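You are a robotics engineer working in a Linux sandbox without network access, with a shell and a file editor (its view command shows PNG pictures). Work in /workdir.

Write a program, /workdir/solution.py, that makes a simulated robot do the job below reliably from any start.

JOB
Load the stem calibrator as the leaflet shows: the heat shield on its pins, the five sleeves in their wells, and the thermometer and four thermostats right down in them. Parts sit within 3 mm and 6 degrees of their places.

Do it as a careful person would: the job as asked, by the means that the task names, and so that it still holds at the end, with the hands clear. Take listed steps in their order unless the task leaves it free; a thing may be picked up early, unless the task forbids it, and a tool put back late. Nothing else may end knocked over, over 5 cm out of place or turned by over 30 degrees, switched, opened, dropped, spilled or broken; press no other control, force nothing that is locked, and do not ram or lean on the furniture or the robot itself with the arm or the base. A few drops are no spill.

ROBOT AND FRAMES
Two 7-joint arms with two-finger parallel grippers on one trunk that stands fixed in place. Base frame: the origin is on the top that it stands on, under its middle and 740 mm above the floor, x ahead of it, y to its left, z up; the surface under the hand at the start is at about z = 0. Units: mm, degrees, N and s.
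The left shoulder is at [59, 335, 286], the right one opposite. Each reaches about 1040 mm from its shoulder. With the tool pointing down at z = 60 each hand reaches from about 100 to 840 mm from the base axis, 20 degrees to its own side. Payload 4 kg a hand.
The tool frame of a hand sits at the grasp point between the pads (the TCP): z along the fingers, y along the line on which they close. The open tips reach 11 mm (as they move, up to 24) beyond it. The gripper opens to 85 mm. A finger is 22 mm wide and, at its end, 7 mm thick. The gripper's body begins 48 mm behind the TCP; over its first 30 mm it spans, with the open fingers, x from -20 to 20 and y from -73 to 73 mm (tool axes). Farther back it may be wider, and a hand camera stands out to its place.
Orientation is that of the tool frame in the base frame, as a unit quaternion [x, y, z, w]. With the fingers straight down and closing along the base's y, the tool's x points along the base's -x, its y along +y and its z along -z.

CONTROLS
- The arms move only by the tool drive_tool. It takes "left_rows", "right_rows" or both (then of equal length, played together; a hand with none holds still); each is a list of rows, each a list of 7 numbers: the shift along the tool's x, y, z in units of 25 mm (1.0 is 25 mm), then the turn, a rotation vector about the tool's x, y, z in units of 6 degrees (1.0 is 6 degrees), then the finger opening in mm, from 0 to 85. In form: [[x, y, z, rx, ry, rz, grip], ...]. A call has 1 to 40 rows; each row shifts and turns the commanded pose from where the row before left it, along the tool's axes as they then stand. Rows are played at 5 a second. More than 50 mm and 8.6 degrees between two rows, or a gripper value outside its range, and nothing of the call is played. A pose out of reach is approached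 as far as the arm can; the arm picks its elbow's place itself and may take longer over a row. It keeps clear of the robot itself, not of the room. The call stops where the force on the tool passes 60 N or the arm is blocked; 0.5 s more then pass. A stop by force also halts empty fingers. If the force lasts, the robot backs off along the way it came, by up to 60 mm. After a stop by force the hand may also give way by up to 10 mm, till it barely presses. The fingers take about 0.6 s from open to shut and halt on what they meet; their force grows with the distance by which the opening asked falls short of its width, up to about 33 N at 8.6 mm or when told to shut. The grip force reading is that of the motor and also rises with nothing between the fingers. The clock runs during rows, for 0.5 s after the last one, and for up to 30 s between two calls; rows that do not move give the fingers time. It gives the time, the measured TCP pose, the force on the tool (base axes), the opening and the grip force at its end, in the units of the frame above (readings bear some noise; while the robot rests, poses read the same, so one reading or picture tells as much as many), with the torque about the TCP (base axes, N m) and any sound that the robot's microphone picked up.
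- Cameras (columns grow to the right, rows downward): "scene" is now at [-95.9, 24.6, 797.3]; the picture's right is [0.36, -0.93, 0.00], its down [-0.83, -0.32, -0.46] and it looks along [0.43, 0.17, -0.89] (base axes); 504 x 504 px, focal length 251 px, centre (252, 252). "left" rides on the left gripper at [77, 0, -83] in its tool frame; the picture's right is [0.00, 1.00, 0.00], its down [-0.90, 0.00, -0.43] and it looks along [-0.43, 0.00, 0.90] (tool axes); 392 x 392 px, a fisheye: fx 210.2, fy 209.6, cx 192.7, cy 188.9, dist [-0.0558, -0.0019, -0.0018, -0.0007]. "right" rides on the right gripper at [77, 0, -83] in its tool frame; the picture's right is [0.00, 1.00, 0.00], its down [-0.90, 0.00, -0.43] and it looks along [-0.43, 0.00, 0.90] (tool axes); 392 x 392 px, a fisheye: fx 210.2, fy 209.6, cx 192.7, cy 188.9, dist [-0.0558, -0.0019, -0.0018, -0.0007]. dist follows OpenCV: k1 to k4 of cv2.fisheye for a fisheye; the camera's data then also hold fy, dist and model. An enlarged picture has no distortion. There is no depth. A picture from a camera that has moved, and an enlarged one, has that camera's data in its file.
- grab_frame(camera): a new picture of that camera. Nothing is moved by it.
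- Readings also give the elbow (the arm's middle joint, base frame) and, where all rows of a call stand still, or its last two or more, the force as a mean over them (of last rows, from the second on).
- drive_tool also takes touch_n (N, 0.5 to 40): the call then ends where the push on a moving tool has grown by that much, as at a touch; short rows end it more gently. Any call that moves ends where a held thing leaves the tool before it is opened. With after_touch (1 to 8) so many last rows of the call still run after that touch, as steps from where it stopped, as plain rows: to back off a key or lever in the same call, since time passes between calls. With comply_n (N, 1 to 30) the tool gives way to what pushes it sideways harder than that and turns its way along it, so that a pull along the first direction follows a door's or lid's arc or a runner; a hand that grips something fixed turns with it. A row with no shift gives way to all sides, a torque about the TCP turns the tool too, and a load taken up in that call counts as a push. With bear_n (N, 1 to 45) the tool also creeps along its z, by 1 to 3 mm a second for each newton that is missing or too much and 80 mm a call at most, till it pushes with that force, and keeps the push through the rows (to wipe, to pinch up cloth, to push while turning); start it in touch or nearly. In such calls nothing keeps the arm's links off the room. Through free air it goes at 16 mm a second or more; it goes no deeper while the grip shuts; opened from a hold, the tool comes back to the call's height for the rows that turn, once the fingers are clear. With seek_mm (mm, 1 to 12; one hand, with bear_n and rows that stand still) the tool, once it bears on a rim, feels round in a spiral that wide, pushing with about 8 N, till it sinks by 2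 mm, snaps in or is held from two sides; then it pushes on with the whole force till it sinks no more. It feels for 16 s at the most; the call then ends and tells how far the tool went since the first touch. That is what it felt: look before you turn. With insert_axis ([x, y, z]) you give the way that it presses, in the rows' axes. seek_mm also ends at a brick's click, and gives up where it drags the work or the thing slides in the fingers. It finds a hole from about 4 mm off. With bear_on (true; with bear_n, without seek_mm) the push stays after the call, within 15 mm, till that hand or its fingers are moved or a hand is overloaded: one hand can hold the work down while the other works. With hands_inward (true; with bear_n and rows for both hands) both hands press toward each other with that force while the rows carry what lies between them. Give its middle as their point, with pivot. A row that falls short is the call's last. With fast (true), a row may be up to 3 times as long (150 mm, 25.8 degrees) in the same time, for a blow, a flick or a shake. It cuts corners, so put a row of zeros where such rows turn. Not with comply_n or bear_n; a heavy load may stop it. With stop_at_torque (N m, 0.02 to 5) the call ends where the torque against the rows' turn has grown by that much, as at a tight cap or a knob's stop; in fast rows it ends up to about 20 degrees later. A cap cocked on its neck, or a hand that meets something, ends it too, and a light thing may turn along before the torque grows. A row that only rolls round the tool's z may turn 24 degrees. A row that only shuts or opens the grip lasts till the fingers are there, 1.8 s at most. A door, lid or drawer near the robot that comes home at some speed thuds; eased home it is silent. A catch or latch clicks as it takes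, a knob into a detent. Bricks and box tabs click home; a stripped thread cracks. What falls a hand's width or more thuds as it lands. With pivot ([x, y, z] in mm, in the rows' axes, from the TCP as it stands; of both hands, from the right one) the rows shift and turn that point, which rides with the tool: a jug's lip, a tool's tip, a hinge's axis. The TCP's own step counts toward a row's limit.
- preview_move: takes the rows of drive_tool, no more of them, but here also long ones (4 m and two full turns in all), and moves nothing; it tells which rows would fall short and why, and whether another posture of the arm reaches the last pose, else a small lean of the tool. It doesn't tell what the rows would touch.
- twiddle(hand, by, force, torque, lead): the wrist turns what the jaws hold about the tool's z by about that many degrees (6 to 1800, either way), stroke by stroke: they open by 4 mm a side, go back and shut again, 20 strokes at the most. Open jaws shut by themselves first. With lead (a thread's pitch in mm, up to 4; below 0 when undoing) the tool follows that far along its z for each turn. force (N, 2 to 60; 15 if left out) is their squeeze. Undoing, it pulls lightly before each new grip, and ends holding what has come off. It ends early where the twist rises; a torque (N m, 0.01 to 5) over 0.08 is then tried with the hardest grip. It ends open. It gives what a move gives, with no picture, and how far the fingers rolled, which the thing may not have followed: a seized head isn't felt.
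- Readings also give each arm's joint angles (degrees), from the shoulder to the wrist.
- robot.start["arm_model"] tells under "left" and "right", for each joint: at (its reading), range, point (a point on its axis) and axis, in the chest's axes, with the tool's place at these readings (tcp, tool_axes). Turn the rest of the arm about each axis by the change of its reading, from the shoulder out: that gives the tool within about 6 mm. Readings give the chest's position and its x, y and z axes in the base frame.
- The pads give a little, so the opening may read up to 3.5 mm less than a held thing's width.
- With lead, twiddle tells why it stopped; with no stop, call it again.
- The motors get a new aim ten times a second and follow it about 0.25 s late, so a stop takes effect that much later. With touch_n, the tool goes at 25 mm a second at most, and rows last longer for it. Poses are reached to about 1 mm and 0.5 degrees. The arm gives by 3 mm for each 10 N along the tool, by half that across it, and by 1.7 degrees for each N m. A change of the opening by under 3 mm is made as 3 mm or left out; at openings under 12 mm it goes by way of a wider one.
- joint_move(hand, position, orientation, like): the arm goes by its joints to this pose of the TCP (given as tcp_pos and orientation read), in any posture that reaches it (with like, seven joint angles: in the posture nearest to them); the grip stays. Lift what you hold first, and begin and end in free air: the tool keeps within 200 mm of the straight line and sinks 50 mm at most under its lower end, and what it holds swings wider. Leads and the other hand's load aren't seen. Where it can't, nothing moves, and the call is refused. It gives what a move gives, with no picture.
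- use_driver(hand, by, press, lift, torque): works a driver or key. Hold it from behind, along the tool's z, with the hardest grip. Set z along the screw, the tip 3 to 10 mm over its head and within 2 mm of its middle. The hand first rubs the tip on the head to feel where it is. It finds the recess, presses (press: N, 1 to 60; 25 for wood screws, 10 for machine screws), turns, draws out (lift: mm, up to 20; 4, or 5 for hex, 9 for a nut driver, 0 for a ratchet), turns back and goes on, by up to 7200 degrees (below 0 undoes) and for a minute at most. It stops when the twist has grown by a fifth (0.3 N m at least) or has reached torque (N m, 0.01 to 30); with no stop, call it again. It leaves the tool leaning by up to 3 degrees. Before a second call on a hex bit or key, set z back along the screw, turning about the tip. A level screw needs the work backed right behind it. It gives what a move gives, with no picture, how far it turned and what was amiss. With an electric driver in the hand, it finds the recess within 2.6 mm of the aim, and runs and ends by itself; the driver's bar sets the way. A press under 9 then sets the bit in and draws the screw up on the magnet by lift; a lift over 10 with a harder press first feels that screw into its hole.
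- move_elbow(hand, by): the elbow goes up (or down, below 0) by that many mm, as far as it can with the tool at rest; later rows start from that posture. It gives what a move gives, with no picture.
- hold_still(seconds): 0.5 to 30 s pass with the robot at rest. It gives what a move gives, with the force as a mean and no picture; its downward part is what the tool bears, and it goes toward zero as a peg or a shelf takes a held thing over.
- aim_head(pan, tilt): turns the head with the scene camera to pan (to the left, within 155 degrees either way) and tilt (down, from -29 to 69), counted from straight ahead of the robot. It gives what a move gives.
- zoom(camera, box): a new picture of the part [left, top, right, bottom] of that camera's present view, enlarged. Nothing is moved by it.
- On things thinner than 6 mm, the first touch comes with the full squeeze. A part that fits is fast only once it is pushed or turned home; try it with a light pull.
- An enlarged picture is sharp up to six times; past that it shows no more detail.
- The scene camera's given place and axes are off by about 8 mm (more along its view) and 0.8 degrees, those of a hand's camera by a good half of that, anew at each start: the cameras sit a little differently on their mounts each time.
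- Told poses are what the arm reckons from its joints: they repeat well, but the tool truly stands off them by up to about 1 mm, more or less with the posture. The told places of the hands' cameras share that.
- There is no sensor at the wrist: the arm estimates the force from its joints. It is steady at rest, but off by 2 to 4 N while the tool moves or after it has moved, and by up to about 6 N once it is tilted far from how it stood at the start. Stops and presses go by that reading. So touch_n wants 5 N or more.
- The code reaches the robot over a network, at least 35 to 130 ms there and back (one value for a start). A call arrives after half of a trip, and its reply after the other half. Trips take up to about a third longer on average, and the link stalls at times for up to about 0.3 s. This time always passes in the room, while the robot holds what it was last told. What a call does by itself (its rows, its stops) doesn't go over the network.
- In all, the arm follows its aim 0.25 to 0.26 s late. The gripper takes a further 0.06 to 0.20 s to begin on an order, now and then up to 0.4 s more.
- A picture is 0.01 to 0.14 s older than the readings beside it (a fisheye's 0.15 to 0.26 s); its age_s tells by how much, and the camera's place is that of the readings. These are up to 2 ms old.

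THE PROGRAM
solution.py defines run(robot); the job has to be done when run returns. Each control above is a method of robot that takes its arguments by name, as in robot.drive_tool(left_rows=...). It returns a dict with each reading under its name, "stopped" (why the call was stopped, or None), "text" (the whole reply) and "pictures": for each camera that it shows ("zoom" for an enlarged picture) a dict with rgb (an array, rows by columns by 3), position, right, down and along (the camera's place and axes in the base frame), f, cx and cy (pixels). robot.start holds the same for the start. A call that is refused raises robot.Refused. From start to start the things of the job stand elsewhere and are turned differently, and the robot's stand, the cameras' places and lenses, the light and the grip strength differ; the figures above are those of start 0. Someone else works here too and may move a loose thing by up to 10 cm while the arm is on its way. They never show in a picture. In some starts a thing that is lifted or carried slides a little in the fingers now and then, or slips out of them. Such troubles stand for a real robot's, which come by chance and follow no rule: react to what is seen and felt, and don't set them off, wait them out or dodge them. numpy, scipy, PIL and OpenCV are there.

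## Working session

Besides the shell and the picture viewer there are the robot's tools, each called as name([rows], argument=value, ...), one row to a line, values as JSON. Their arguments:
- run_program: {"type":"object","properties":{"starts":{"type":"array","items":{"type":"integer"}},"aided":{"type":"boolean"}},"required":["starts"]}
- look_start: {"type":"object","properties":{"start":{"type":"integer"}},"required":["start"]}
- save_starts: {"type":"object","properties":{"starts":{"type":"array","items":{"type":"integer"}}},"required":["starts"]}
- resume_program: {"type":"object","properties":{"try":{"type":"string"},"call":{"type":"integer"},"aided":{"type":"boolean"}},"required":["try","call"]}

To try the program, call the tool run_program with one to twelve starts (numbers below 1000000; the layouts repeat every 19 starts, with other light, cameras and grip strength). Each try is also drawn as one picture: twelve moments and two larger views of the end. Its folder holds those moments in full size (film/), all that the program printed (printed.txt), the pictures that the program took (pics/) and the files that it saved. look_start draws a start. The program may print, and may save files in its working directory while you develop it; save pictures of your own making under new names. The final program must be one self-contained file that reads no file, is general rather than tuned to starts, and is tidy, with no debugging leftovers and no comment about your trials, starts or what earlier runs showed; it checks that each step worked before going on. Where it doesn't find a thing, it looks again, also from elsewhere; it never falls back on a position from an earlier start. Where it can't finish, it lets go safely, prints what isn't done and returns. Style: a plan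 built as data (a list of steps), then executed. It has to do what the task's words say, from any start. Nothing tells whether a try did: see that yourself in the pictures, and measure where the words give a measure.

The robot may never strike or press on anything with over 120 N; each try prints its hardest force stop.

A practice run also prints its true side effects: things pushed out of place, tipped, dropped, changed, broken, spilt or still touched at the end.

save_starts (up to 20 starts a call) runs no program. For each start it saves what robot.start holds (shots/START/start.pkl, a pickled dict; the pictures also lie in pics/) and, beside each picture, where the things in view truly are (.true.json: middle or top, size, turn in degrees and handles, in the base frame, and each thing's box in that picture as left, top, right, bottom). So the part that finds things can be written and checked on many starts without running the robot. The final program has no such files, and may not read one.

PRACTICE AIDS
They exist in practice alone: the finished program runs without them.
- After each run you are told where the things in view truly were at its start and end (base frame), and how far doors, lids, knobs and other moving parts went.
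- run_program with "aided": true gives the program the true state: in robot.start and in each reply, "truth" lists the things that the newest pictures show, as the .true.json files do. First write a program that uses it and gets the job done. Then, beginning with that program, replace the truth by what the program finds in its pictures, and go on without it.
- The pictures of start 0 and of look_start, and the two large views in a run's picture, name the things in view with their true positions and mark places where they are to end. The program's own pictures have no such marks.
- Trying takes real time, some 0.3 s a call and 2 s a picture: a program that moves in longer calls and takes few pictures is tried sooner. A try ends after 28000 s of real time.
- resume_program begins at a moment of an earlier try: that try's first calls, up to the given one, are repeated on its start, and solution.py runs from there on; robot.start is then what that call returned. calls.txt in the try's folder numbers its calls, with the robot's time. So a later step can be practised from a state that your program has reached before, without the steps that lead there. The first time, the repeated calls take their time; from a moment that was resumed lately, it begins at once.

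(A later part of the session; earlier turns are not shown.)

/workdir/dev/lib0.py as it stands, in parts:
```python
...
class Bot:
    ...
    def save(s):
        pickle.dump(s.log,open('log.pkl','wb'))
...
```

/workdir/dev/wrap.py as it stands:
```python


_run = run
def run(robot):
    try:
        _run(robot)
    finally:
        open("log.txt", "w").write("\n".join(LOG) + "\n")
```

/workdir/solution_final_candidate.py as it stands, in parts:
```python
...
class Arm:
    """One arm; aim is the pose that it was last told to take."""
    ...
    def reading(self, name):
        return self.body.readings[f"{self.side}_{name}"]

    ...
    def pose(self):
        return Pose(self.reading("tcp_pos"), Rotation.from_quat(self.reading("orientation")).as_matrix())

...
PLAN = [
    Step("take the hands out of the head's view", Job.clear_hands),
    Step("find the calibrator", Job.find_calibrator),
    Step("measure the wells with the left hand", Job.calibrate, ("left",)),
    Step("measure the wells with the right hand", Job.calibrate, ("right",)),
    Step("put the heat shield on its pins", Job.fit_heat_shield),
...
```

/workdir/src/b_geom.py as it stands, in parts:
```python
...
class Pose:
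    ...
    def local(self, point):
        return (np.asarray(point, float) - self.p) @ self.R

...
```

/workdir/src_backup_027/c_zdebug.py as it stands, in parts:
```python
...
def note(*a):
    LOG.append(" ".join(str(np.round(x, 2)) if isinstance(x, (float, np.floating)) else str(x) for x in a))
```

View /workdir/runs/036_start325/film.png

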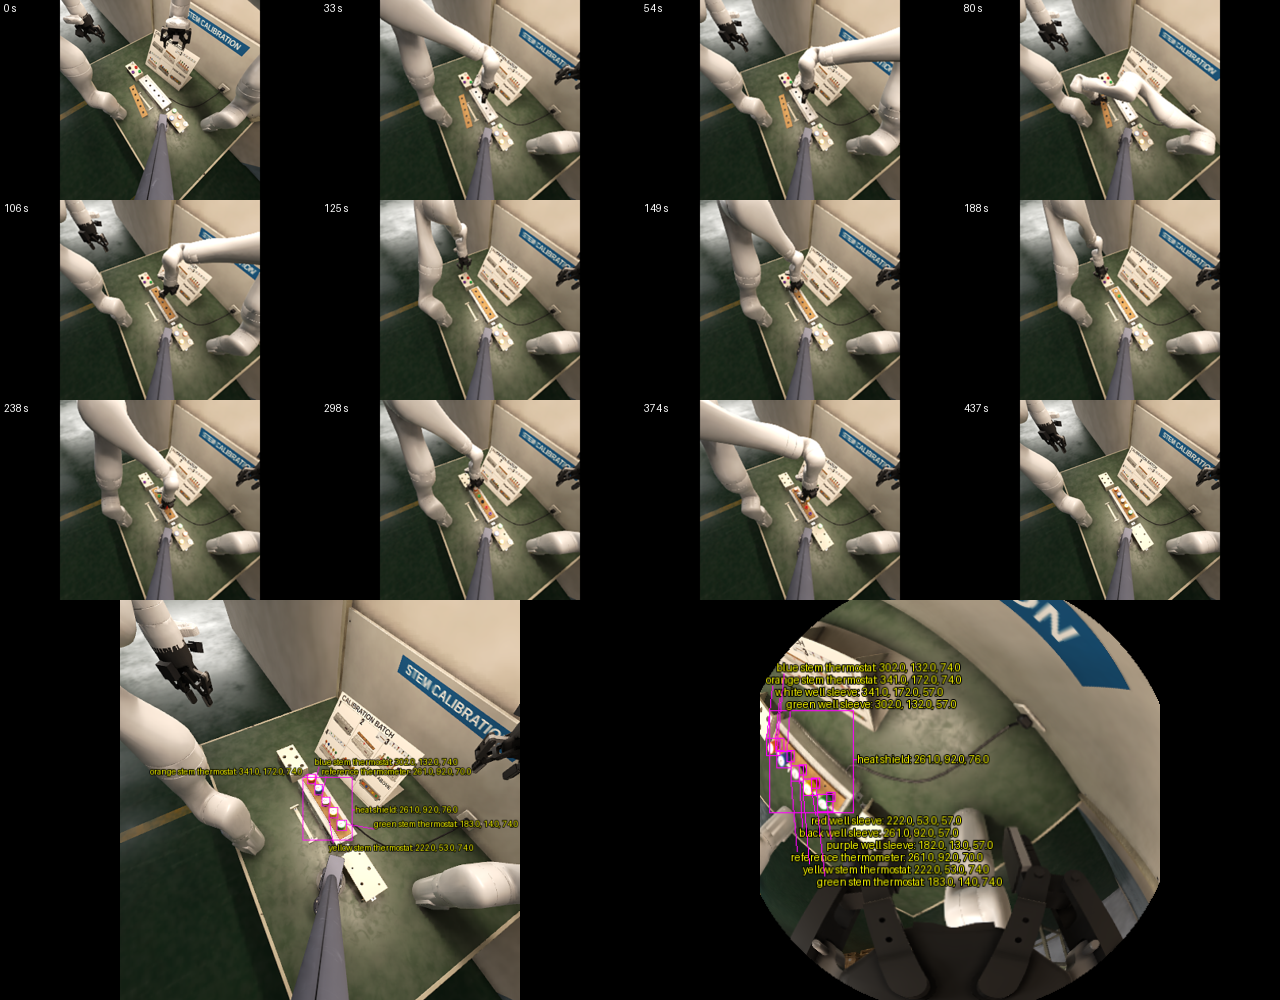

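```bash
cd /workdir && sed -n 420,800p solution.py
```

```text
    def miss(self, goal):
        return np.linalg.norm(self.pose.p - goal.p), np.linalg.norm(self.pose.turn_to(goal))

    def move(self, *goals, step=40.0, within=12.0):
        """A move through free air, which has to arrive."""
        stopped = self.drive(goals, step)
        if stopped:
            raise Trouble(f"the {self.side} arm was stopped: {stopped}")
        distance, angle = self.miss(goals[-1])
        if distance > 1.5 or angle > 0.8:
            self.aim = self.pose
        if distance > within:
            raise Trouble(f"the {self.side} arm does not reach {np.round(goals[-1].p)}")

    def settle(self, goal):
        """Come to the goal as closely as the arm can."""
        self.move(goal, step=15.0)
        for _ in range(2):
            distance, angle = self.miss(goal)
            if distance < 0.65 and angle < 0.5:
                return
            self.move(Pose(self.aim.p + goal.p - self.pose.p, goal.R), step=15.0)

    def route(self, goal):
        """Up, across and down to the goal."""
        height = max(self.aim.p[2], goal.p[2], CLEAR)
        return self.aim.at_height(height), goal.at_height(height), goal

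    def travel(self, goal, **options):
        self.move(*self.route(goal), **options)

    def feel(self, goal, step=2.5):
        """Go slowly to the goal, or until something is touched. Returns whether it was."""
        return self.drive([goal], step, rest=1, touch_n=7) is not None

    def seek(self):
        """Feel round for the hole under what the hand holds, and press it in."""
        down = [float(v) for v in -UP @ self.aim.R]
        self.drive([], rest=3, bear_n=10, seek_mm=3, insert_axis=down)
        self.aim = self.pose

    def reaches(self, *goals):
        rows = self.rows(goals, step=150.0, spin_step=30.0)
        return "every row is in reach" in self.body.call("preview_move", **{f"{self.side}_rows": rows})["text"]

    def fingers(self, opening):
        self.grip = opening
        self.drive([], rest=5)

    def grasp(self, width):
        """Shut on a thing of this width. Returns whether it is held."""
        self.fingers(width - 16)
        return self.holds(width)

    def holds(self, width):
        return abs(self.reading("gripper_width") - width) < 4

    def check_hold(self, width, name):
        if not self.holds(width):
            raise Trouble(f"the {name} has slipped out of the {self.side} hand")

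    def let_go(self):
        """Set down whatever the hand still holds, and open it."""
        self.fingers(self.grip)
        width = self.reading("gripper_width")
        if width > self.grip + 2:
            self.feel(self.aim.at_height(20), step=5.0)
            self.fingers(min(width + 14, OPEN))

    def look_at(self, point, heading, offset):
        """A picture from where the point lies at this offset from the TCP, or as near to that as can be."""
        R = pointing_down(heading)
        self.travel(Pose(point - R @ offset, R), within=np.inf)
        return self.camera.look()

    def park(self):
        """Go out of the way, with the joints in the middle of their ranges."""
        place, joints = HOMES[self.side]
        home = Pose(place, pointing_down(np.array([1.0, 0.0, 0.0])))
        if self.miss(home)[0] < 5:
            return
        self.travel(Pose(home.p, self.aim.R), within=np.inf)
        self.body.call("joint_move", hand=self.side, position=list(place), like=list(joints),
                       orientation=Rotation.from_matrix(home.R).as_quat().tolist())
        self.aim = self.pose
        if self.miss(home)[0] > 50:
            raise Trouble(f"the {self.side} arm does not get out of the way")


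# ---------------------------------------------------------------- finding things

def dark(rgb):
    return -rgb.mean(-1)


def warm(rgb):
    return rgb[..., 0] - 0.7 * rgb[..., 2]


def pale(rgb):
    return np.log(rgb[..., 2] + 12)


def ochre(rgb):
    return np.log(np.maximum(rgb[..., 0] - 1.3 * rgb[..., 2], 0) + 20)


def find_row(top, feature, least):
    """The pose of five holes in a row, as in the calibrator and the shield, or None."""
    image = feature(top.rgb)
    score = (top.ring_least(image, 11, 17) - top.ring_mean(image, -1, 6)) * top.seen
    bearings = circle([0, 0, 0], 1, 180, -45, 135)[0]
    ways = np.vstack([bearings * scale for scale in np.linspace(0.9, 1.1, 11)])
    best = None
    for middle, _ in top.peaks(score, 20, 40):
        holes = top.values(score, middle + ways[:, None] * WELLS[:, None])
        quality = np.sort(holes, 1)[:, :3].mean(1)
        if quality.max() > least:
            least, way = quality.max(), ways[quality.argmax()]
            eye = top.view.pose.p
            best = Pose(eye + (middle - eye) / np.linalg.norm(way), axes(way, UP))
    return best


def about_turn(pose):
    return pose @ Pose([0, 0, 0], turn([0, 0, 180]))


def contrast(view, pose, feature, these, those):
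    """By how much a feature is higher at these points of a thing than at those; 0 if out of view."""
    these, those = pose.point(these), pose.point(those)
    if not view.inside(view.pose.local(np.vstack([these, those]))).all():
        return 0.0
    return np.median(feature(view.colours(these)) - feature(view.colours(those)))


def pin_marks():
    """For each pin or pin hole, points round it and points on it."""
    return [(circle(pin, 6.5, 12)[0], circle(pin, 1.2, 12)[0]) for pin in PINS]


def right_way_round(views, block):
    """The calibrator's pose, turned end for end if its pins show better that way."""
    return max(block, about_turn(block), key=lambda way: sum(
        abs(contrast(view, way, pale, *mark)) for view in views for mark in pin_marks()))


def fit_calibrator(views, guess, mount):
    """The calibrator's pose and the camera's true place on the hand, from views of the bare wells."""
    def model(x, view):
        wells = join([circle([u, 0, 0], WELL_RADIUS + x[9]) for u in WELLS])
        return seen_from(view.told.nudged(mount + x[:6]), placed(x), wells)

    def placed(x):
        return guess.nudged([x[6], x[7], 0, 0, 0, x[8]])

    x, misses = fit_edges(views, model, [5, 5, 8, 0.5, 0.5, 0.5, 10, 10, 2, 0.5], (9, 7, 4, 2, 1.2, 1.2), dark)
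    return placed(x), mount + x[:6], (misses < 0.5).mean()


def shield_edges():
    length, width = SHIELD_HALF
    corners = [(-length, -width, 0), (length, -width, 0), (length, width, 0), (-length, width, 0)]
    holes = [circle([u, 0, 0], 9.1) for u in WELLS] + [circle(pin, 3.1, 12) for pin in PINS]
    return join([(points, -tangents) for points, tangents in holes]
                + [segment(corners[i - 1], corners[i], 50 if i % 2 else 12) for i in range(4)])


def fit_shield(views, guess, hand=None):
    """The pose of the shield's top face, or None if a view does not bear it out.

    With the pose of a hand that is close over it, only the stretch that this hand sees counts.
    """
    edges = shield_edges()
    if hand:
        shown = np.abs(hand.local(guess.point(edges[0]))[:, 0] - 30) < 95
        edges = edges[0][shown], edges[1][shown]

    def fit(spread, reaches):
        x, misses = fit_edges(views, lambda x, view: seen_from(view.pose, guess.nudged(x), edges),
                              spread, reaches, warm)
        return guess.nudged(x), (misses < 0.6).mean(1).min()

    close, close_quality = fit([2, 2, 2, 1.5, 1.5, 1.5], (2.5, 1.8, 1.2, 1.2))
    wide, wide_quality = fit([8, 8, 8, 10, 5, 5], (8, 5, 3, 2, 1.2, 1.2))
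    if max(close_quality, wide_quality) < 0.4:
        return None
    return wide if wide_quality > close_quality + 0.03 else close


def shield_marks(views, pose):
    """How many of the shield's two ends and two pin holes show where this pose has them."""
    def across(u):
        return segment([u, -18, 0], [u, 18, 0], 12)[0]

    ends = [(across(side * (SHIELD_HALF[0] - 5)), across(side * (SHIELD_HALF[0] + 5))) for side in (1, -1)]
    shown = [max(contrast(view, pose, ochre, *mark) for view in views) for mark in ends + pin_marks()]
    return np.clip(np.array(shown) / 0.25, 0, 1).sum()


def same_holes(row):
    """The poses that share holes with this row: shifted along it, or turned end for end."""
    return [way.shifted(u * row.R[:, 0]) for u in sorted(WELLS, key=abs) for way in (row, about_turn(row))]


def spot_shield(view, near, half):
    """The shield in one picture, at about the height of the point near."""
    row = find_row(Map(view, near, half, 1.5), ochre, 0.4)
    return row and max(same_holes(fit_shield([view], row) or row), key=lambda pose: shield_marks([view], pose))


def family(part):
    return SLEEVES if part in SLEEVES else INSTRUMENTS


def hue(colour):
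    red, green, blue = np.log(np.asarray(colour, float) + 12)
    return np.array([red - green, blue - green])


def unlike(part, rgb, white):
    """How unlike the part's colour a seen one is; glare may wash a colour out."""
    own, seen = hue(part.colour), hue(rgb) - hue(white)
    strength = np.clip(seen @ own / (own @ own + 1e-9), 0.5, 1.6)
    shade = abs(np.log((max(rgb) + 12) / (max(part.colour) + 12))) if part in SLEEVES else 0.0
    return np.hypot(np.linalg.norm(seen - strength * own), 0.3 * shade)


def spot_heads(view, part, near, half):
    """The middles of the upright heads that look like this part's, best first."""
    top = Map(view, near, half, 0.5)
    score = np.prod([np.maximum(top.roundness(radius), 0) for radius in part.rings], 0) ** (1 / len(part.rings))
    means = [top.ring_mean(top.rgb, *radii) for radii in (part.band, (3, 11), (2.5, 4.5))]
    heads = []
    for point, quality in top.peaks(score, 10, 30):
        band, dial, middle = (top.values(mean, point) for mean in means)
        if part in SLEEVES:
            shaped, white = quality > 0.5, np.ones(3)
        else:
            plain_dial = np.linalg.norm(hue(dial)) < 0.35 and middle.mean() > 0.9 * dial.mean()
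            shaped, white = quality > 0.6 and plain_dial, dial
        doubt = unlike(part, band, white) - min(unlike(other, band, white) for other in family(part) if other != part)
        if shaped and doubt < 0.05:
            heads.append((doubt - quality, point.copy()))
    return [point for _, point in sorted(heads, key=lambda head: head[0])]


def needle_turn(view, dial, way):
    """By how many degrees the red needle of a dial is turned from this way."""
    facing = Pose(dial.p, axes(way, dial.R[:, 2]))
    rings = [view.colours(facing.point(circle([0, 0, 0], radius, 360, -180, 180)[0])) for radius in (4, 6, 8)]
    redness = hue(np.mean(rings, 0).T)[0]
    return gaussian_filter1d(redness, 3, mode="wrap").argmax() - 179.5


def part_edges(part, eye, whole):
    """The edges of a part that show from the eye, which is given in the part's axes."""
    curves = [circle([0, 0, 0], radius, 36 if radius > 8 else 18) for radius in part.rings if radius > 2]
    if whole:
        bearing, distance = np.degrees(np.arctan2(eye[1], eye[0])), np.hypot(eye[0], eye[1])
        curves.append(circle([0, 0, -part.head], part.radius, 16, bearing - 50, bearing + 50))
        hidden = part.head + 4 + part.radius * (eye[2] + part.head) / (distance - part.radius)
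        for side in (1, -1):
            flank = turn([0, 0, bearing + side * np.degrees(np.arccos(part.stem / distance))])[:, 0] * part.stem
            curves.append(segment(flank - hidden * UP, flank - (part.length - 3) * UP, 14))
        curves.append(circle([0, 0, 1 - part.length], part.stem, 16, bearing - 70, bearing + 70))
    return join(curves)


def fit_part(view, part, guess, spread, reaches, whole):
    """A part's pose from its top face or from all of it, and the share of its edges that are seen."""
    def model(x, view):
        pose = guess.nudged([*x, 0])
        return seen_from(view.pose, pose, part_edges(part, pose.local(view.pose.p), whole))

    x, misses = fit_edges([view], model, spread, reaches)
    return guess.nudged([*x, 0]), (misses < 0.4).mean()


# ---------------------------------------------------------------- the job

HEAD_AIMS = [(15, 62), (-30, 55), (60, 55), (15, 40)]
# Views of the wells that calibrate a hand's camera: turn of the hand, place of the wells from the TCP.
CALIBRATION_VIEWS = [(0, (-20, 0, 130)), (45, (20, 0, 100)), (0, (20, 40, 100)),
                     (0, (20, -40, 100)), (-45, (20, 0, 100))]
SHIELD_WIDTH = 2 * SHIELD_HALF[1]
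SHIELD_OPENING = SHIELD_WIDTH + 8
# Grasps of the shield: the hand's lean across it, and the place along it.
LEANS = (0, 4, -4, 7, -7, 10, -10, 13, -13)
GRASP_PLACES = (0, 30, -30, 60, -60, 90, -90, 120, -120)
CARRY = 128.0  # height of a stem's tip while it is carried
ATTEMPTS = 8


def opening_for(part):
    return 2 * part.radius + 14


class Job:
    def __init__(self, robot):
        self.body = Body(robot)
        self.head = Camera(self.body, "scene")
        self.left, self.right = Arm(self.body, "left"), Arm(self.body, "right")
        self.block = None   # the calibrator, as last measured
        self.blocks = {}    # the calibrator as each arm reckons it
        self.shield = None  # the point where the shield was last seen or left
        self.places = {}    # the same for the top of each part
        self.racks = {}     # the middle of the rack in which each part stood

    @property
    def heading(self):
        """The way along the wells that leads away from the robot."""
        way = self.block.R[:, 0]
        return way if way @ self.block.p > 0 else -way

    def floor(self, points):
        """The height of the bench or the calibrator under each point."""
        over = (np.abs(self.block.local(points)[..., :2]) < BLOCK_HALF + 2).all(-1)
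        return np.where(over, TOP, 0.0)

    def in_the_open(self, point):
        """Whether a hand may go there; the leaflet stands behind the calibrator."""
        return self.block.local(point)[1] > -BLOCK_HALF[1]

    def clear_hands(self):
        for arm in (self.right, self.left):
            arm.park()

    # ---- the calibrator

    def overviews(self):
        """Wide pictures from the head, each with the point of the bench in its middle."""
        for pan, tilt in HEAD_AIMS:
            self.body.call("aim_head", pan=pan, tilt=tilt)
            view = self.head.look()
            middle = view.towards(view.pose.point([0, 0, 1]), 0.0)
            yield self.head.zoom(view, circle(middle, 420)[0]), middle

    def find_calibrator(self):
        for view, middle in self.overviews():
            row = find_row(Map(view, at_height(middle, TOP), 450, 1.5), pale, 0.7)
            if row:
                self.block = Pose(view.towards(row.p, TOP), row.R)
                shield = spot_shield(view, at_height(middle, 15), 450)
                self.shield = shield and shield.p
                return
        raise Trouble("the calibrator is not to be seen")

    def calibrate(self, side):
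        """Measure the calibrator with one hand's camera, and that camera's place on the hand."""
        arm = getattr(self, side)
        self.clear_hands()
        views = [arm.look_at(self.block.p, turn([0, 0, angle]) @ self.heading, offset)
                 for angle, offset in CALIBRATION_VIEWS]
        for view in views:
            row = find_row(Map(view, self.block.p, 170, 1.0), pale, 0.4)
            if row:
                mount = np.array([0, 0, (TOP - row.p[2]) / view.told.R[2, 2], 0, 0, 0])
                block, mount, quality = fit_calibrator(views, row.shifted(mount[2] * view.told.R[:, 2]), mount)
                if quality > 0.6:
                    break
        else:
            raise Trouble(f"the {side} camera does not make out the wells")
        if not self.blocks:
            self.head.mount[:3] = (block.p - self.block.p) @ self.head.look().told.R
        arm.camera.mount = mount
        self.block = self.blocks[side] = right_way_round([view.remounted(mount) for view in views], block)

    # ---- the shield

    def shield_seat(self):
        return self.blocks["right"].shifted(SHIELD_THICKNESS * UP)

    def shield_guesses(self):
        if self.shield is not None:
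            yield self.shield
        self.clear_hands()
        for view, middle in self.overviews():
            for height in (15, TOP + 15):
                shield = spot_shield(view, at_height(middle, height), 450)
```

```bash
cd /workdir && sed -n 800,1160p solution.py
```

```text
                shield = spot_shield(view, at_height(middle, height), 450)
                if shield:
                    yield shield.p

    def find_shield(self):
        """The shield's pose, from two pictures of the right hand."""
        arm = self.right
        for guess in filter(self.in_the_open, self.shield_guesses()):
            for _ in range(3):
                first = arm.look_at(guess, self.heading, (30, 40, 140))
                rough = spot_shield(first, guess, 280)
                if not rough or not self.in_the_open(rough.p):
                    break
                second = arm.look_at(rough.p, self.heading, (20, -30, 110))
                shield = fit_shield([first, second], rough)
                if shield and shield_marks([first, second], shield) > 2.7:
                    self.shield = shield.p
                    return shield
                guess = rough.p
        raise Trouble("the shield is not to be seen")

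    def shield_route(self, lying):
        """The shield's way from where it lies to above its pins; it rises beside the calibrator."""
        seat = self.shield_seat()
        over = seat.shifted(45 * UP)
        if lying.p[2] > TOP:
            return [lying.at_height(max(over.p[2], lying.p[2] + 20)), over]
        aside = 115 * np.sign(seat.local(lying.p)[1]) * seat.R[:, 1] + 40 * self.heading
        parallel = seat if seat.R[:, 0] @ lying.R[:, 0] > 0 else about_turn(seat)
        beside = parallel.shifted(aside).at_height(lying.p[2] + 35)
        onward = (beside.p - lying.p) * [1, 1, 0]
        free = lying.shifted(onward * 25 / max(np.linalg.norm(onward), 25) + 35 * UP)
        return [lying.shifted(12 * UP), free, beside, beside.at_height(over.p[2]), over]

    def shield_grasps(self, shield):
        """Ways in to grasps across the shield that keep the hand off everything else, best first."""
        arm = self.right
        along = shield.R[:, 0] * np.sign(shield.R[:, 0] @ self.heading)
        tips = fingertips(SHIELD_WIDTH) + fingertips(SHIELD_OPENING)
        options = [(lean, u) for lean in LEANS for u in GRASP_PLACES]
        tried = set()
        for lean, u in sorted(options, key=lambda option: 12 * abs(option[0]) + abs(option[1])):
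            R = axes(along, -shield.R[:, 2]) @ turn([lean, 0, 0])
            depth = SHIELD_THICKNESS - 1.5 + SHIELD_HALF[1] * abs(np.sin(np.radians(lean)))
            grasp = Pose(shield.point([u, 0, -depth]) - R[:, 2] * finger_reach(SHIELD_WIDTH), R)
            rise = max(0.0, (self.floor(grasp.point(tips)) + 1 - grasp.point(tips)[:, 2]).max())
            grasp = grasp.shifted(rise * UP)
            wide = grasp.point(knuckles(SHIELD_OPENING))
            if u in tried or rise > 3.5 or (wide[:, 2] < self.floor(wide) + 2).any():
                continue
            near = grasp.nudged([0, 0, -14, 0, 0, 0])
            way_in = near.shifted(56 * UP), near, grasp
            way_on = [pose @ shield.inverse() @ grasp for pose in self.shield_route(shield)]
            if arm.reaches(*arm.route(near.at_height(CLEAR + 25)), *way_in, *way_on):
                tried.add(u)
                yield way_in

    def pick_shield(self, shield):
        """Grasp the shield, coming from above the calibrator. Returns its pose in the hand."""
        arm = self.right
        hub = Pose(at_height(self.block.p + 60 * self.heading, CLEAR + 25), pointing_down(self.heading))
        arm.move(hub)
        for above, near, grasp in self.shield_grasps(shield):
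            arm.grip = SHIELD_OPENING
            arm.travel(above)
            now = fit_shield([arm.camera.look()], shield, hand=above)
            if not now or np.linalg.norm(now.p - shield.p) > 2.5:
                raise Trouble("the shield is not where it was")
            if not arm.feel(near, step=5.0):
                arm.settle(near)
                arm.feel(grasp)
            if arm.miss(grasp)[0] < 2.5 and arm.grasp(SHIELD_WIDTH):
                return arm.pose.inverse() @ shield
            arm.fingers(SHIELD_OPENING)
            arm.move(near, above, step=15.0)
            arm.travel(hub)
        raise Trouble("the shield cannot be grasped")

    def shield_in_hand(self, held):
        """Where the shield is in the right hand now; held is where it was."""
        arm = self.right
        arm.check_hold(SHIELD_WIDTH, "shield")
        view, expected = arm.camera.look(), arm.pose @ held
        shield = fit_shield([view], expected, hand=arm.pose)
        if not shield:
            row = spot_shield(view, expected.p, 200)
            if not row:
                raise Trouble("the shield is not seen in the hand")
            shield = min(same_holes(row), key=lambda pose: np.linalg.norm(pose.point(PINS) - expected.point(PINS)))
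        return arm.pose.inverse() @ shield

    def place_shield(self, held):
        """Carry the shield over the calibrator and lower it onto the pins."""
        arm, seat = self.right, self.shield_seat()
        for pose in self.shield_route(arm.pose @ held):
            arm.move(pose @ held.inverse(), step=15.0)
            held = self.shield_in_hand(held)
        for _ in range(4):
            arm.settle(seat.shifted((PIN_HEIGHT + 8) * UP) @ held.inverse())
            held = self.shield_in_hand(held)
            arm.settle(seat.shifted((PIN_HEIGHT + 4) * UP) @ held.inverse())
            arm.feel(arm.aim.shifted(-(PIN_HEIGHT + 8) * UP), step=2.0)
            if (arm.pose @ held).p[2] - seat.p[2] < PIN_HEIGHT - 4.5:
                arm.fingers(SHIELD_OPENING + 4)
                return
            arm.move(arm.aim.shifted(15 * UP), step=10.0)
            held = self.shield_in_hand(held)
        raise Trouble("the shield does not go onto its pins")

    def move_shield(self, shield):
        """Take the shield to its pins; however that ends, it is next looked for under the hand."""
        held = self.pick_shield(shield)
        try:
            self.place_shield(held)
        finally:
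            carried = (self.right.pose @ held).p
            self.shield = at_height(carried, self.floor(carried) + 12)

    def fit_heat_shield(self):
        self.left.park()
        for attempts_left in range(ATTEMPTS, -1, -1):
            shield, seat = self.find_shield(), self.shield_seat()
            if np.linalg.norm(shield.p - seat.p) < 2 and (np.abs(seat.turn_to(shield)) < (5.5, 1.5, 1.5)).all():
                return
            if attempts_left:
                self.attempt(self.right, lambda: self.move_shield(shield))
        raise Trouble("the shield is not on its pins")

    def attempt(self, arm, action):
        """Do something that is checked afterwards and can be done again."""
        try:
            action()
        except Trouble as trouble:
            print("will look again:", trouble)
            arm.let_go()
            arm.park()

    # ---- finding sleeves and instruments

    def seat(self, part):
        return at_height(self.blocks["left"].point([WELLS[part.well], 0, 0]), part.seated)

    def close_views(self):
        """Close pictures from the head, beyond the calibrator's ends first, each with its middle."""
        self.clear_hands()
        spots = [(u, v, 0) for v in (0, 250) for u in (290, -290, 0)]
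        for pan, tilt in HEAD_AIMS[:2]:
            self.body.call("aim_head", pan=pan, tilt=tilt)
            view = self.head.look()
            for middle in self.block.point(spots):
                yield self.head.zoom(view, circle(middle, 150)[0]), middle

    def find_rack(self, parts):
        """Find with the head where most of these parts stand."""
        for view, middle in self.close_views():
            heads = {part: spot_heads(view, part, at_height(middle, part.racked), 160) for part in parts}
            found = {part: places[0] for part, places in heads.items() if places}
            if len(found) > len(parts) / 2:
                self.places.update(found)
                self.racks.update(dict.fromkeys(parts, np.mean(list(found.values()), 0)))
                return
        raise Trouble("the rack is not to be seen")

    def heading_for(self, part, place):
        """The hand's heading, along the wells if it can be, with which it gets to a part, or None."""
        for angle in (0, -20, 20, -45, 45, -70):
            heading = turn([0, 0, angle]) @ self.heading
            grasp = Pose(place + part.hold * UP, pointing_down(heading))
            if self.left.reaches(grasp.at_height(CLEAR + 20), grasp):
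                return heading
        return None

    def part_guesses(self, part):
        """Where the part's top may be: as last known, in its rack, in its well or anywhere."""
        arm = self.left
        if part in self.places:
            yield self.places[part]
        rack = at_height(self.racks[part], part.racked)
        for angle in (0, -45):
            view = arm.look_at(rack, turn([0, 0, angle]) @ self.heading, (0, 0, 130))
            yield from spot_heads(arm.camera.zoom(view, circle(rack, 110)[0]), part, rack, 110)
        yield self.seat(part)
        for view, middle in self.close_views():
            for height in (part.racked, part.seated):
                yield from spot_heads(view, part, at_height(middle, height), 160)

    def find_part(self, part):
        """The part's top as the left hand sees it from above; its x is the hand's heading."""
        arm = self.left
        arm.grip = opening_for(part)
        for guess in filter(self.in_the_open, self.part_guesses(part)):
            if self.floor(guess) == TOP:
                guess = self.seat(part)
            heading = self.heading_for(part, guess)
            if heading is None:
                continue
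            view = arm.camera.zoom(arm.look_at(guess, heading, (0, 0, 55)), circle(guess, 45)[0])
            for head in spot_heads(view, part, guess, 35):
                pose, quality = fit_part(view, part, Pose(head, axes(heading, UP)),
                                         [2, 2, 0.1, 0.1, 0.1], (1.5, 0.8), whole=False)
                if quality > 0.3:
                    self.places[part] = pose.p
                    return pose
        raise Trouble(f"the {part.name} is not seen standing within reach")

    # ---- loading them

    def grasp_part(self, part, pose):
        """Grasp a part by its head. Returns its pose in the hand."""
        arm = self.left
        grasp = Pose(pose.p + part.hold * UP, pointing_down(pose.R[:, 0]))
        arm.settle(grasp.shifted(22 * UP))
        arm.feel(grasp, step=5.0)
        if arm.miss(grasp)[0] > 2.5 or not arm.grasp(2 * part.radius):
            raise Trouble(f"the {part.name} cannot be grasped")
        return arm.pose.inverse() @ pose

    def dial_twist(self, view, pose):
        """By how many degrees an instrument's dial is turned away from the calibrator's front."""
        return np.clip(needle_turn(view, pose, self.block.R @ turn([0, 0, NEEDLE])[:, 0]), -25, 25)

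    def part_in_hand(self, part, held):
        """Where the part is in the left hand now, with the turn of its dial; held is where it was."""
        arm = self.left
        arm.check_hold(2 * part.radius, part.name)
        expected = arm.pose @ held
        outline = np.vstack([circle([0, 0, 0], part.radius + 12)[0], circle([0, 0, -part.length], 25)[0]])
        view = arm.camera.zoom(arm.camera.look(), expected.point(outline))

        def fit(drop, tilt):
            guess = expected.nudged([0, 0, -drop, 0, tilt, 0])
            return fit_part(view, part, guess, [3, 1, 3, 1, 5], (3, 2, 1.2, 0.8, 0.6), whole=True)

        pose, quality = fit(0, 0)
        if quality < 0.65:
            pose, quality = max((fit(drop, tilt) for drop in (0, 4, 8, -4) for tilt in (0, 6, -6, 12, -12)),
                                key=lambda result: result[1])
        if part in INSTRUMENTS:
            pose = pose.nudged([0, 0, 0, 0, 0, self.dial_twist(view, pose)])
        return arm.pose.inverse() @ pose

    def lower_part(self, part, held, height):
        """Lower the held part by feel. Returns whether its top has come down to this height."""
        arm = self.left

        def gap():
            return (arm.pose @ held).p[2] - height

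        for _ in range(3):
            arm.feel(arm.aim.shifted(-(gap() + 6) * UP))
            arm.check_hold(2 * part.radius, part.name)
            if gap() < 2.5:
                return True
            arm.seek()
        return gap() < 2.5

    def put_part(self, part, held, place, mouth):
        """Put the held part into a hole, so that its top is at the place. Returns whether it went in."""
        arm = self.left
        goal = Pose(place, axes(arm.aim.R[:, 0], UP))
        for _ in range(3):
            arm.travel(goal.at_height(CARRY + part.length) @ held.inverse(), step=25.0)
            held = self.part_in_hand(part, held)
            arm.settle(goal.at_height(mouth + part.length + 3) @ held.inverse())
            if self.lower_part(part, held, place[2]):
                arm.fingers(opening_for(part))
                self.places[part] = place
                return True
        return False

    def move_part(self, part, pose):
        """Take the part to its well, or back to the rack if it will not go in."""
        arm = self.left
        held = self.grasp_part(part, pose)
        arm.move(arm.aim.shifted((CARRY + part.length - pose.p[2]) * UP), step=12.0)
        mouth = TOP + SHIELD_THICKNESS if part in SLEEVES else SLEEVES[part.well].seated
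        if not self.put_part(part, held, self.seat(part), mouth):
            self.put_part(part, held, pose.p, RACK_TOP)
            raise Trouble(f"the {part.name} does not go in")

    def load(self, part):
        """See to it that the part is in its well. Returns its pose there."""
        for attempts_left in range(ATTEMPTS, -1, -1):
            pose = self.find_part(part)
            if np.linalg.norm(pose.p - self.seat(part)) < 2.5:
                return pose
            if attempts_left:
                self.attempt(self.left, lambda: self.move_part(part, pose))
        raise Trouble(f"the {part.name} is not in its well")

    def turn_part(self, part, pose, angle):
        """Turn a part about its stem where it stands."""
        arm = self.left
        self.grasp_part(part, pose)
        arm.move(Pose(arm.aim.p, turn(angle * UP) @ arm.aim.R))
        arm.fingers(opening_for(part))

    def face_dial(self, part):
        """Turn a seated instrument back if its dial no longer faces the front."""
        camera = self.left.camera
        for _ in range(3):
            pose = self.load(part)
            twist = self.dial_twist(camera.zoom(camera.look(), circle(pose.p, 25)[0]), pose)
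            if abs(twist) < 3:
                return
            self.attempt(self.left, lambda: self.turn_part(part, pose, -twist))
        self.load(part)

    def inspect(self):
        """Look the loaded row over from the head, and see to any instrument that does not show there."""
        self.clear_hands()
        self.body.call("aim_head", pan=HEAD_AIMS[0][0], tilt=HEAD_AIMS[0][1])
        view = self.head.zoom(self.head.look(), circle(self.block.p, 170)[0])
        for part in INSTRUMENTS:
            heads = spot_heads(view, part, self.seat(part), 35)
            if not any(np.linalg.norm(head - self.seat(part)) < 8 for head in heads):
                self.load(part)


# ---------------------------------------------------------------- the plan

Step = namedtuple("Step", "title action arguments", defaults=[()])

PLAN = [
    Step("take the hands out of the head's view", Job.clear_hands),
    Step("find the calibrator", Job.find_calibrator),
    Step("measure the wells with the left hand", Job.calibrate, ("left",)),
    Step("measure the wells with the right hand", Job.calibrate, ("right",)),
    Step("put the heat shield on its pins", Job.fit_heat_shield),
    Step("find the sleeves", Job.find_rack, (SLEEVES,)),
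    Step("find the instruments", Job.find_rack, (INSTRUMENTS,)),
    *[Step(f"put the {part.name} into its well", Job.load, (part,)) for part in SLEEVES],
    *[Step(f"put the {part.name} into its sleeve", Job.load, (part,)) for part in INSTRUMENTS],
    *[Step(f"have the dial of the {part.name} face the front", Job.face_dial, (part,)) for part in INSTRUMENTS],
    Step("look the loaded calibrator over", Job.inspect),
    Step("take the hands clear", Job.clear_hands),
]


def give_up(job, steps, trouble):
    print("Stopped:", trouble)
    for step in steps:
        print("Not done:", step.title)
    for arm in (job.right, job.left):
        try:
            arm.let_go()
            arm.park()
        except Trouble as further:
            print(f"The {arm.side} hand is not clear:", further)


def run(robot):
    job = Job(robot)
    for index, step in enumerate(PLAN):
        try:
            step.action(job, *step.arguments)
        except Trouble as trouble:
            give_up(job, PLAN[index:], trouble)
            return
    print("The calibrator is loaded.")
```

```bash
cd /workdir && ls . dev src && cat dev/build.sh && ls runs/036_start325 && head -c 3000 runs/036_start325/calls.txt
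```

```text
.:
__pycache__
dev
pics
runs
shots
solution.py
solution_final_candidate.py
src
src_backup_027
start0
tmp

dev:
ba1.py
build.sh
e1.py
e2.py
e3.py
e4.py
e5.py
e6.py
ed.py
k1.py
k2.py
k3.py
lib0.py
lib0b.py
m1.py
off.py
r1.py
r2.py
show_reach.py
stats.py
t1.py
t10.py
t11.py
t12.py
t13.py
t14.py
t15.py
t2.py
t3.py
t4.py
t5.py
t6.py
t7.py
t8.py
t9.py
vis0.py
wrap.py
x1.py
x2.py
x3.py
x4.py
x5.py
x6.py
x7.py
x8.py

src:
a_imports.py
b_geom.py
c_view.py
c_zdebug.py
d_robot.py
e_find.py
f_job.py
g_plan.py
#!/bin/bash
cd /workdir
if [ "$1" = final ]; then
  cat $(ls src/*.py | grep -v zdebug) | grep -v '^ *note(' > solution.py
else
  cat src/*.py dev/wrap.py "$@" > solution.py
fi
python3 -m py_compile solution.py && wc -l solution.py
calls.txt
film
film.png
pics
printed.txt
solution.py
1 3.0 s drive_tool
2 12.7 s joint_move
3 14.9 s drive_tool
4 24.7 s joint_move
5 25.9 s aim_head
6 25.9 s grab_frame
7 26.0 s zoom
8 30.8 s drive_tool
9 30.8 s grab_frame
10 33.4 s drive_tool
11 33.5 s grab_frame
12 36.0 s drive_tool
13 36.1 s grab_frame
14 37.9 s drive_tool
15 38.0 s grab_frame
16 40.5 s drive_tool
17 40.6 s grab_frame
18 40.9 s grab_frame
19 45.7 s drive_tool
20 47.1 s joint_move
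21 51.5 s drive_tool
22 51.5 s grab_frame
23 54.1 s drive_tool
24 54.2 s grab_frame
25 56.7 s drive_tool
26 56.8 s grab_frame
27 58.6 s drive_tool
28 58.6 s grab_frame
29 61.2 s drive_tool
30 61.3 s grab_frame
31 63.6 s drive_tool
32 63.7 s grab_frame
33 65.8 s drive_tool
34 65.9 s grab_frame
35 67.7 s drive_tool
36 67.8 s preview_move
37 67.8 s preview_move
38 67.9 s preview_move
39 68.0 s preview_move
40 68.0 s preview_move
41 70.7 s drive_tool
42 70.8 s grab_frame
43 74.0 s drive_tool
44 75.2 s drive_tool
45 76.3 s drive_tool
46 78.3 s drive_tool
47 80.1 s drive_tool
48 81.3 s drive_tool
49 81.3 s grab_frame
50 82.9 s drive_tool
51 83.0 s grab_frame
52 84.6 s drive_tool
53 84.7 s grab_frame
54 86.7 s drive_tool
55 86.7 s grab_frame
56 89.5 s drive_tool
57 89.6 s grab_frame
58 91.0 s drive_tool
59 92.2 s drive_tool
60 93.4 s drive_tool
61 93.4 s grab_frame
62 94.7 s drive_tool
63 95.9 s drive_tool
64 98.8 s drive_tool
65 101.0 s drive_tool
66 103.6 s drive_tool
67 103.7 s grab_frame
68 105.6 s drive_tool
69 105.7 s grab_frame
70 109.9 s drive_tool
71 113.0 s joint_move
72 114.0 s aim_head
73 114.1 s grab_frame
74 114.2 s zoom
75 116.6 s aim_head
76 116.7 s grab_frame
77 116.8 s zoom
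78 118.5 s zoom
79 120.2 s preview_move
80 124.6 s drive_tool
81 124.7 s grab_frame
82 124.7 s zoom
83 126.1 s drive_tool
84 127.3 s drive_tool
85 128.5 s drive_tool
86 130.3 s drive_tool
87 132.2 s drive_tool
88 135.4 s drive_tool
89 138.6 s drive_tool
90 138.6 s grab_frame
91 138.7 s zoom
92 140.3 s drive_tool
93 141.5 s drive_tool
94 147.6 s drive_tool
95 149.4 s drive_tool
96 149.5 s preview_move
97 151.2 s drive_tool
98 151.3 s grab_frame
99 151.4 s zoom
100 151.5 s preview_move
101 153.4 s drive_tool
102 153.5 s grab_frame
103 153.6 s zoom
104 155.0 s drive_tool
105 156.8 s drive_tool
106 158.7 s drive_tool
107 161.9 s drive_tool
108 164.7 s drive_tool
109 164.8 s grab_frame
110 164.8 s zoom
111 166.6 s drive_tool
112 167.8 s drive_tool
113 173.9 s drive_tool
114 175.8 s drive_tool
115 175.9 s preview_move
116 177.7 s drive_tool
117 177.8 s grab_frame
118 177.8 s zoom
119 177.9 s preview_move
120 180.7 s drive_tool
121 180.8 s grab_frame
122 180.9 s zoom
123 182.3 s drive_tool
124 183.4 s drive_tool
125 184.6 s drive_tool
126 186.4 s drive_tool
127 188.2 s drive_tool
128 191.3 s drive_tool
129 195.3 s drive_tool
130 195.4 s grab_frame
131 195.4 s zoom
132 197.0 s drive_tool
133 198.2 s drive_tool
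134 199.4 s drive_tool
135 205.5 s drive_tool
136 207.5 s drive_tool
137 207.6 s preview_move
138 209.3 s drive_tool
139 209.4 s grab_frame
140 209.5 s zoom
141 209.6 s pre
```

```bash
cd /workdir && ls runs/036_start325/pics | grep -v json | sed -n 28,60p | tr '\n' ' '; echo; cat dev/wrap.py | head -120; cat src/c_zdebug.py
```

```text
088_scene.png 089_zoom.png 091_scene.png 092_zoom.png 093_zoom.png 097_left.png 098_zoom.png 107_left.png 108_zoom.png 117_left.png 118_zoom.png 121_left.png 122_zoom.png 129_left.png 130_zoom.png 139_left.png 140_zoom.png 143_left.png 144_zoom.png 153_left.png 154_zoom.png 164_left.png 165_zoom.png 168_left.png 169_zoom.png 178_left.png 179_zoom.png 188_left.png 189_zoom.png 192_left.png 193_zoom.png 200_left.png 201_zoom.png 


_run = run
def run(robot):
    try:
        _run(robot)
    finally:
        open("log.txt", "w").write("\n".join(LOG) + "\n")
np.set_printoptions(suppress=True, precision=2, linewidth=200)
LOG = []
def note(*a):
    LOG.append(" ".join(str(np.round(x, 2)) if isinstance(x, (float, np.floating)) else str(x) for x in a))
```

```bash
cd /workdir && ls runs | awk -F_ '{print $1}' | sort | uniq -c | tr '\n' ' '; echo; cat dev/stats.py | head -60; grep -n "note(" src/*.py | head -40
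```

```text
      1 002       1 003      12 004       1 005       1 006       1 007       1 008       1 009      10 010       9 011       1 012       1 013      12 014       1 015       1 016       2 017       1 018       1 019       1 020       1 021       1 022       4 023      12 024       5 025       3 026      12 027       3 028       1 029       1 030       4 031       6 032      12 033       2 034      12 035      12 036 
import glob,re,sys,numpy as np
np.set_printoptions(suppress=True,precision=2,linewidth=200)
L=[l for f in glob.glob(sys.argv[1]+'/log.txt') for l in open(f)]
def vec(l,i): return np.array(re.findall(r'\[([^\]]*)\]',l)[i].replace(',',' ').split(),float)
def last(l): return float(l.split()[-1])
pc=lambda a: np.percentile(a,[0,5,50,95,100],axis=0).T
c=[l for l in L if l.startswith('calibrate')]; print('calib q',pc([float(l.split()[-2]) for l in c]))
print('standing q',pc([last(l) for l in L if l.startswith('standing')]))
h=[l for l in L if l.startswith('in hand')]; print('hand q',pc([last(l) for l in h])); print('hand shift',pc([vec(l,0) for l in h]));print('hand turn',pc([vec(l,1) for l in h]))
print('down',pc([float(l.split()[1]) for l in L if l.startswith('down')]))
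s=[L[i+1] for i,l in enumerate(L[:-1]) if l.startswith('down') and L[i+1].startswith('standing')]; print('seated off',pc([np.linalg.norm(vec(l,0)) for l in s]))
a=[l for l in L if l.startswith('shield at') and np.linalg.norm(vec(l,1))<6]; print('shield seated',pc([vec(l,1) for l in a]),pc([vec(l,2) for l in a]),sep='\n')
print('held',pc([vec(l,0) for l in L if l.startswith('held')]),pc([vec(l,1) for l in L if l.startswith('held')]),sep='\n')
i=[l for l in L if l.startswith('inspect')]; print('inspect none',sum('array' not in l for l in i),len(i),pc([np.linalg.norm(np.array(re.search(r'array\(\[([^\]]*)',l).group(1).split(','),float)) for l in i if 'array' in l]))
src/c_zdebug.py:3:def note(*a):
src/e_find.py:95:        note("   fit_shield", x, (misses < 0.6).mean(1))
src/f_job.py:83:                note("calibrate", side, block.p, block.R[:, 0], mount, quality, (TOP - row.p[2]) / view.told.R[2, 2])
src/f_job.py:119:                note("marks", shield and shield_marks([first, second], shield))
src/f_job.py:159:                note("shield grasp", lean, u, rise)
src/f_job.py:177:            note("shield down", arm.pose.p - grasp.p)
src/f_job.py:196:        note("held", held.local((arm.pose.inverse() @ shield).p), held.turn_to(arm.pose.inverse() @ shield))
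src/f_job.py:210:            note("shield placed", seat.local((arm.pose @ held).p), arm.reading("wrist_force"))
src/f_job.py:231:            note("shield at", shield.p, seat.local(shield.p), seat.turn_to(shield))
src/f_job.py:244:            note("TROUBLE", trouble, arm.pose.p)
src/f_job.py:269:                note("rack", len(found))
src/f_job.py:312:                note("standing", part.name, pose.p - guess, quality)
src/f_job.py:316:            note("NOT SEEN", part.name, guess)
src/f_job.py:348:        note("in hand", part.name, expected.local(pose.p), expected.turn_to(pose), quality)
src/f_job.py:352:            note("IN HAND AGAIN", part.name, expected.local(pose.p), expected.turn_to(pose), quality)
src/f_job.py:354:            note("twist", self.dial_twist(view, pose))
src/f_job.py:368:            note("down", gap(), arm.reading("wrist_force"))
src/f_job.py:372:            note("SOUGHT", gap(), arm.body.readings["text"][:300])
src/f_job.py:422:            note("SEATED TWIST", part.name, twist)
src/f_job.py:435:            note("inspect", part.name, [head - self.seat(part) for head in heads])
```

```bash
cd /workdir && python3 - <<'E'
from PIL import Image
import numpy as np
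d='runs/036_start325/pics/'
names=['122_zoom','130_zoom','140_zoom','098_zoom','108_zoom','118_zoom']
ims=[Image.open(d+n+'.png').convert('RGB') for n in names]
print([i.size for i in ims])
W=Image.new('RGB',(1500,1000))
for k,i in enumerate(ims): W.paste(i.resize((500,500),Image.LANCZOS),((k%3)*500,(k//3)*500))
W.save('tmp/spin325.png')
E
```

```text
[(392, 392), (392, 392), (392, 392), (392, 392), (392, 392), (392, 392)]
```

View /workdir/tmp/spin325.png

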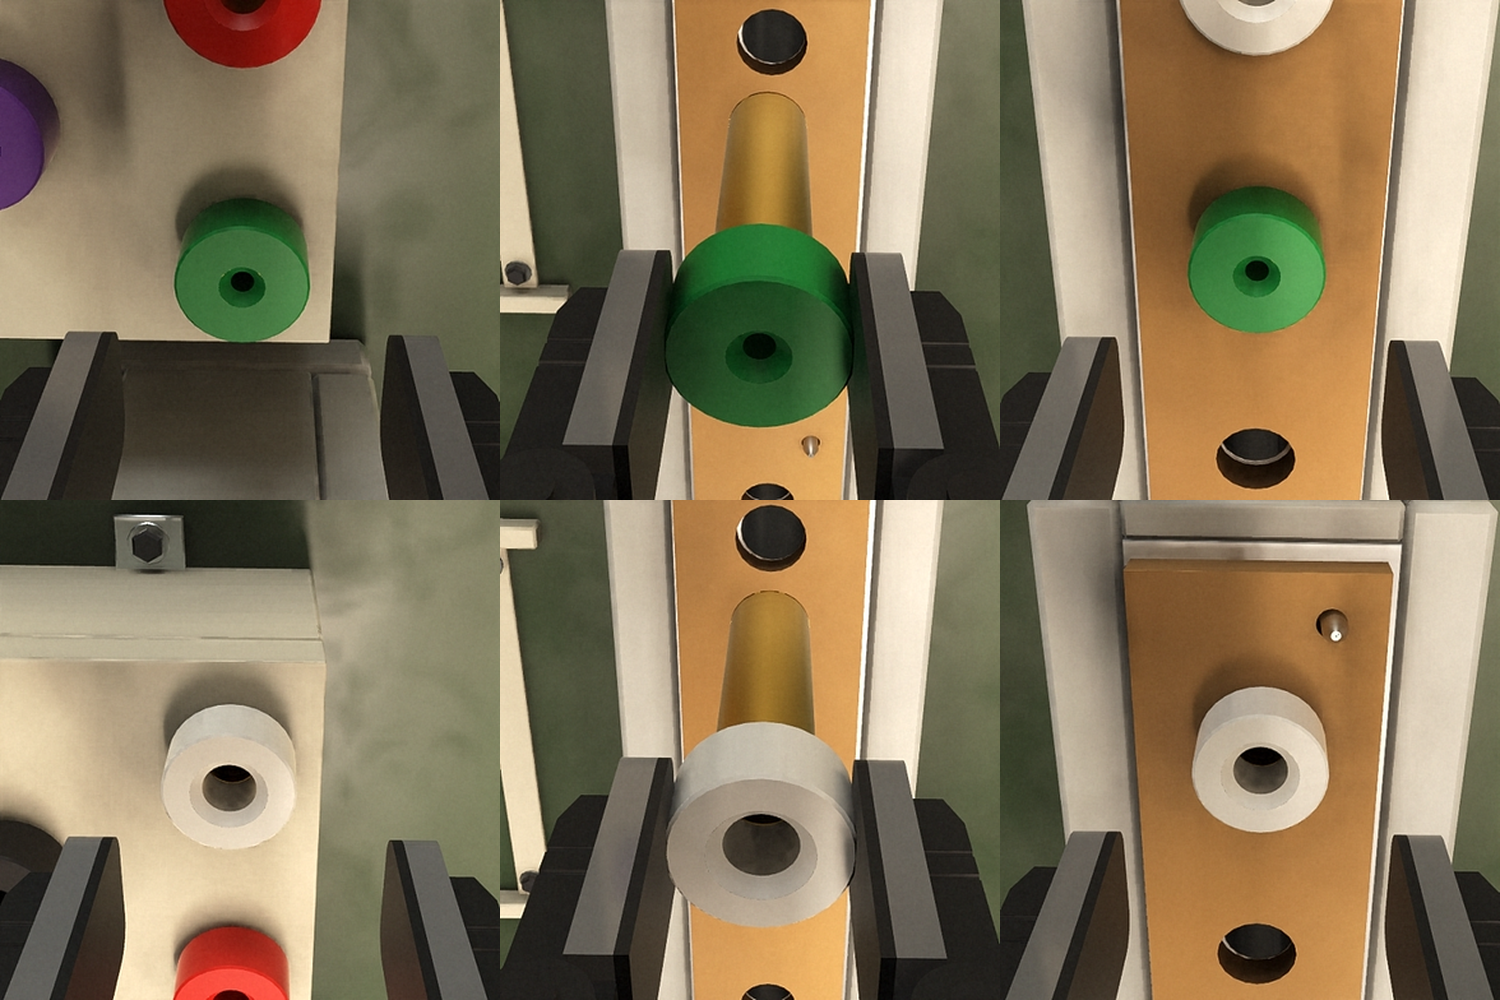

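```bash
cd /workdir && python3 - <<'E'
import json,glob
f=sorted(glob.glob('shots/*/pics/*scene.true.json'))[0]
print(open(f).read()[:900])
E
ls dev/x*.py; sed -n 1,60p dev/x8.py
```

```text
{"time_s": 0.0, "things": [{"name": "heat shield", "centre": [179.0, 147.0, 14.0], "size": [296.0, 50.0, 8.0], "yaw": -131.0, "tilt": 3, "foot_top_z": [3.0, 24.0], "box": [224, 247, 279, 329]}, {"name": "green well sleeve", "centre": [462.0, 279.0, 41.0], "size": [26.0, 26.0, 72.0], "yaw": -135.0, "tilt": 0, "foot_top_z": [5.0, 77.0], "box": [240, 195, 248, 203]}, {"name": "white well sleeve", "centre": [541.0, 359.0, 41.0], "size": [26.0, 26.0, 72.0], "yaw": -135.0, "tilt": 0, "foot_top_z": [5.0, 77.0], "box": [229, 175, 236, 182]}, {"name": "red well sleeve", "centre": [501.0, 319.0, 41.0], "size": [26.0, 26.0, 72.0], "yaw": -135.0, "tilt": 0, "foot_top_z": [5.0, 77.0], "box": [235, 184, 242, 192]}, {"name": "black well sleeve", "centre": [487.0, 373.0, 41.0], "size": [26.0, 26.0, 72.0], "yaw": -135.0, "tilt": 0, "foot_top_z": [5.0, 77.0], "box": [220, 183, 227, 191]}, {"name": "purple
dev/x1.py
dev/x2.py
dev/x3.py
dev/x4.py
dev/x5.py
dev/x6.py
dev/x7.py
dev/x8.py


def _spin(arm, tag):
    reply = arm.body.robot.grab_frame(camera="left")
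    t = reply["truth"]
    t = t["things"] if isinstance(t, dict) else t
    note("SPIN", tag, [(x["name"][:3], x["yaw"]) for x in t if "sleeve" in x["name"]], arm.reading("wrist_force"))

_fingers, _feel, _inhand = Arm.fingers, Arm.feel, Job.part_in_hand
def fingers(self, opening):
    if self.side == "left": _spin(self, f"before fingers {opening}")
    _fingers(self, opening)
    if self.side == "left": _spin(self, f"after fingers {opening}")
def inhand(self, part, held):
    r = _inhand(self, part, held)
    _spin(self.left, "carried " + part.name)
    return r
Arm.fingers, Job.part_in_hand = fingers, inhand
PLAN[:] = PLAN[:12] + PLAN[-1:]
```

```bash
cd /workdir && cat > dev/x9.py <<'E'


def _state(arm, tag):
    reply = arm.body.robot.grab_frame(camera="left")
    t = reply["truth"]
    t = t["things"] if isinstance(t, dict) else t
    for x in t:
        if "sleeve" in x["name"]:
            rel = arm.pose.local(x["centre"])
            if np.hypot(rel[0], rel[1]) < 15:
                note("SPIN", tag, x["name"][:5], "t", reply.get("time"), "yaw", x["yaw"] + 135, "tilt", x["tilt"], "rel", rel, "tcp", arm.pose.p, "w", arm.reading("gripper_width"))

_drive = Arm.drive
def drive(self, goals, step=40.0, rest=2, **options):
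    r = _drive(self, goals, step, rest, **options)
    if self.side == "left" and self.grip < 45:
        _state(self, f"grip {self.grip:.0f} step {step} {'feel' if options else ''}")
    return r
Arm.drive = drive
PLAN[:] = PLAN[:12] + PLAN[-1:]
E
dev/build.sh dev/x9.py
```

```text
1210 solution.py
```

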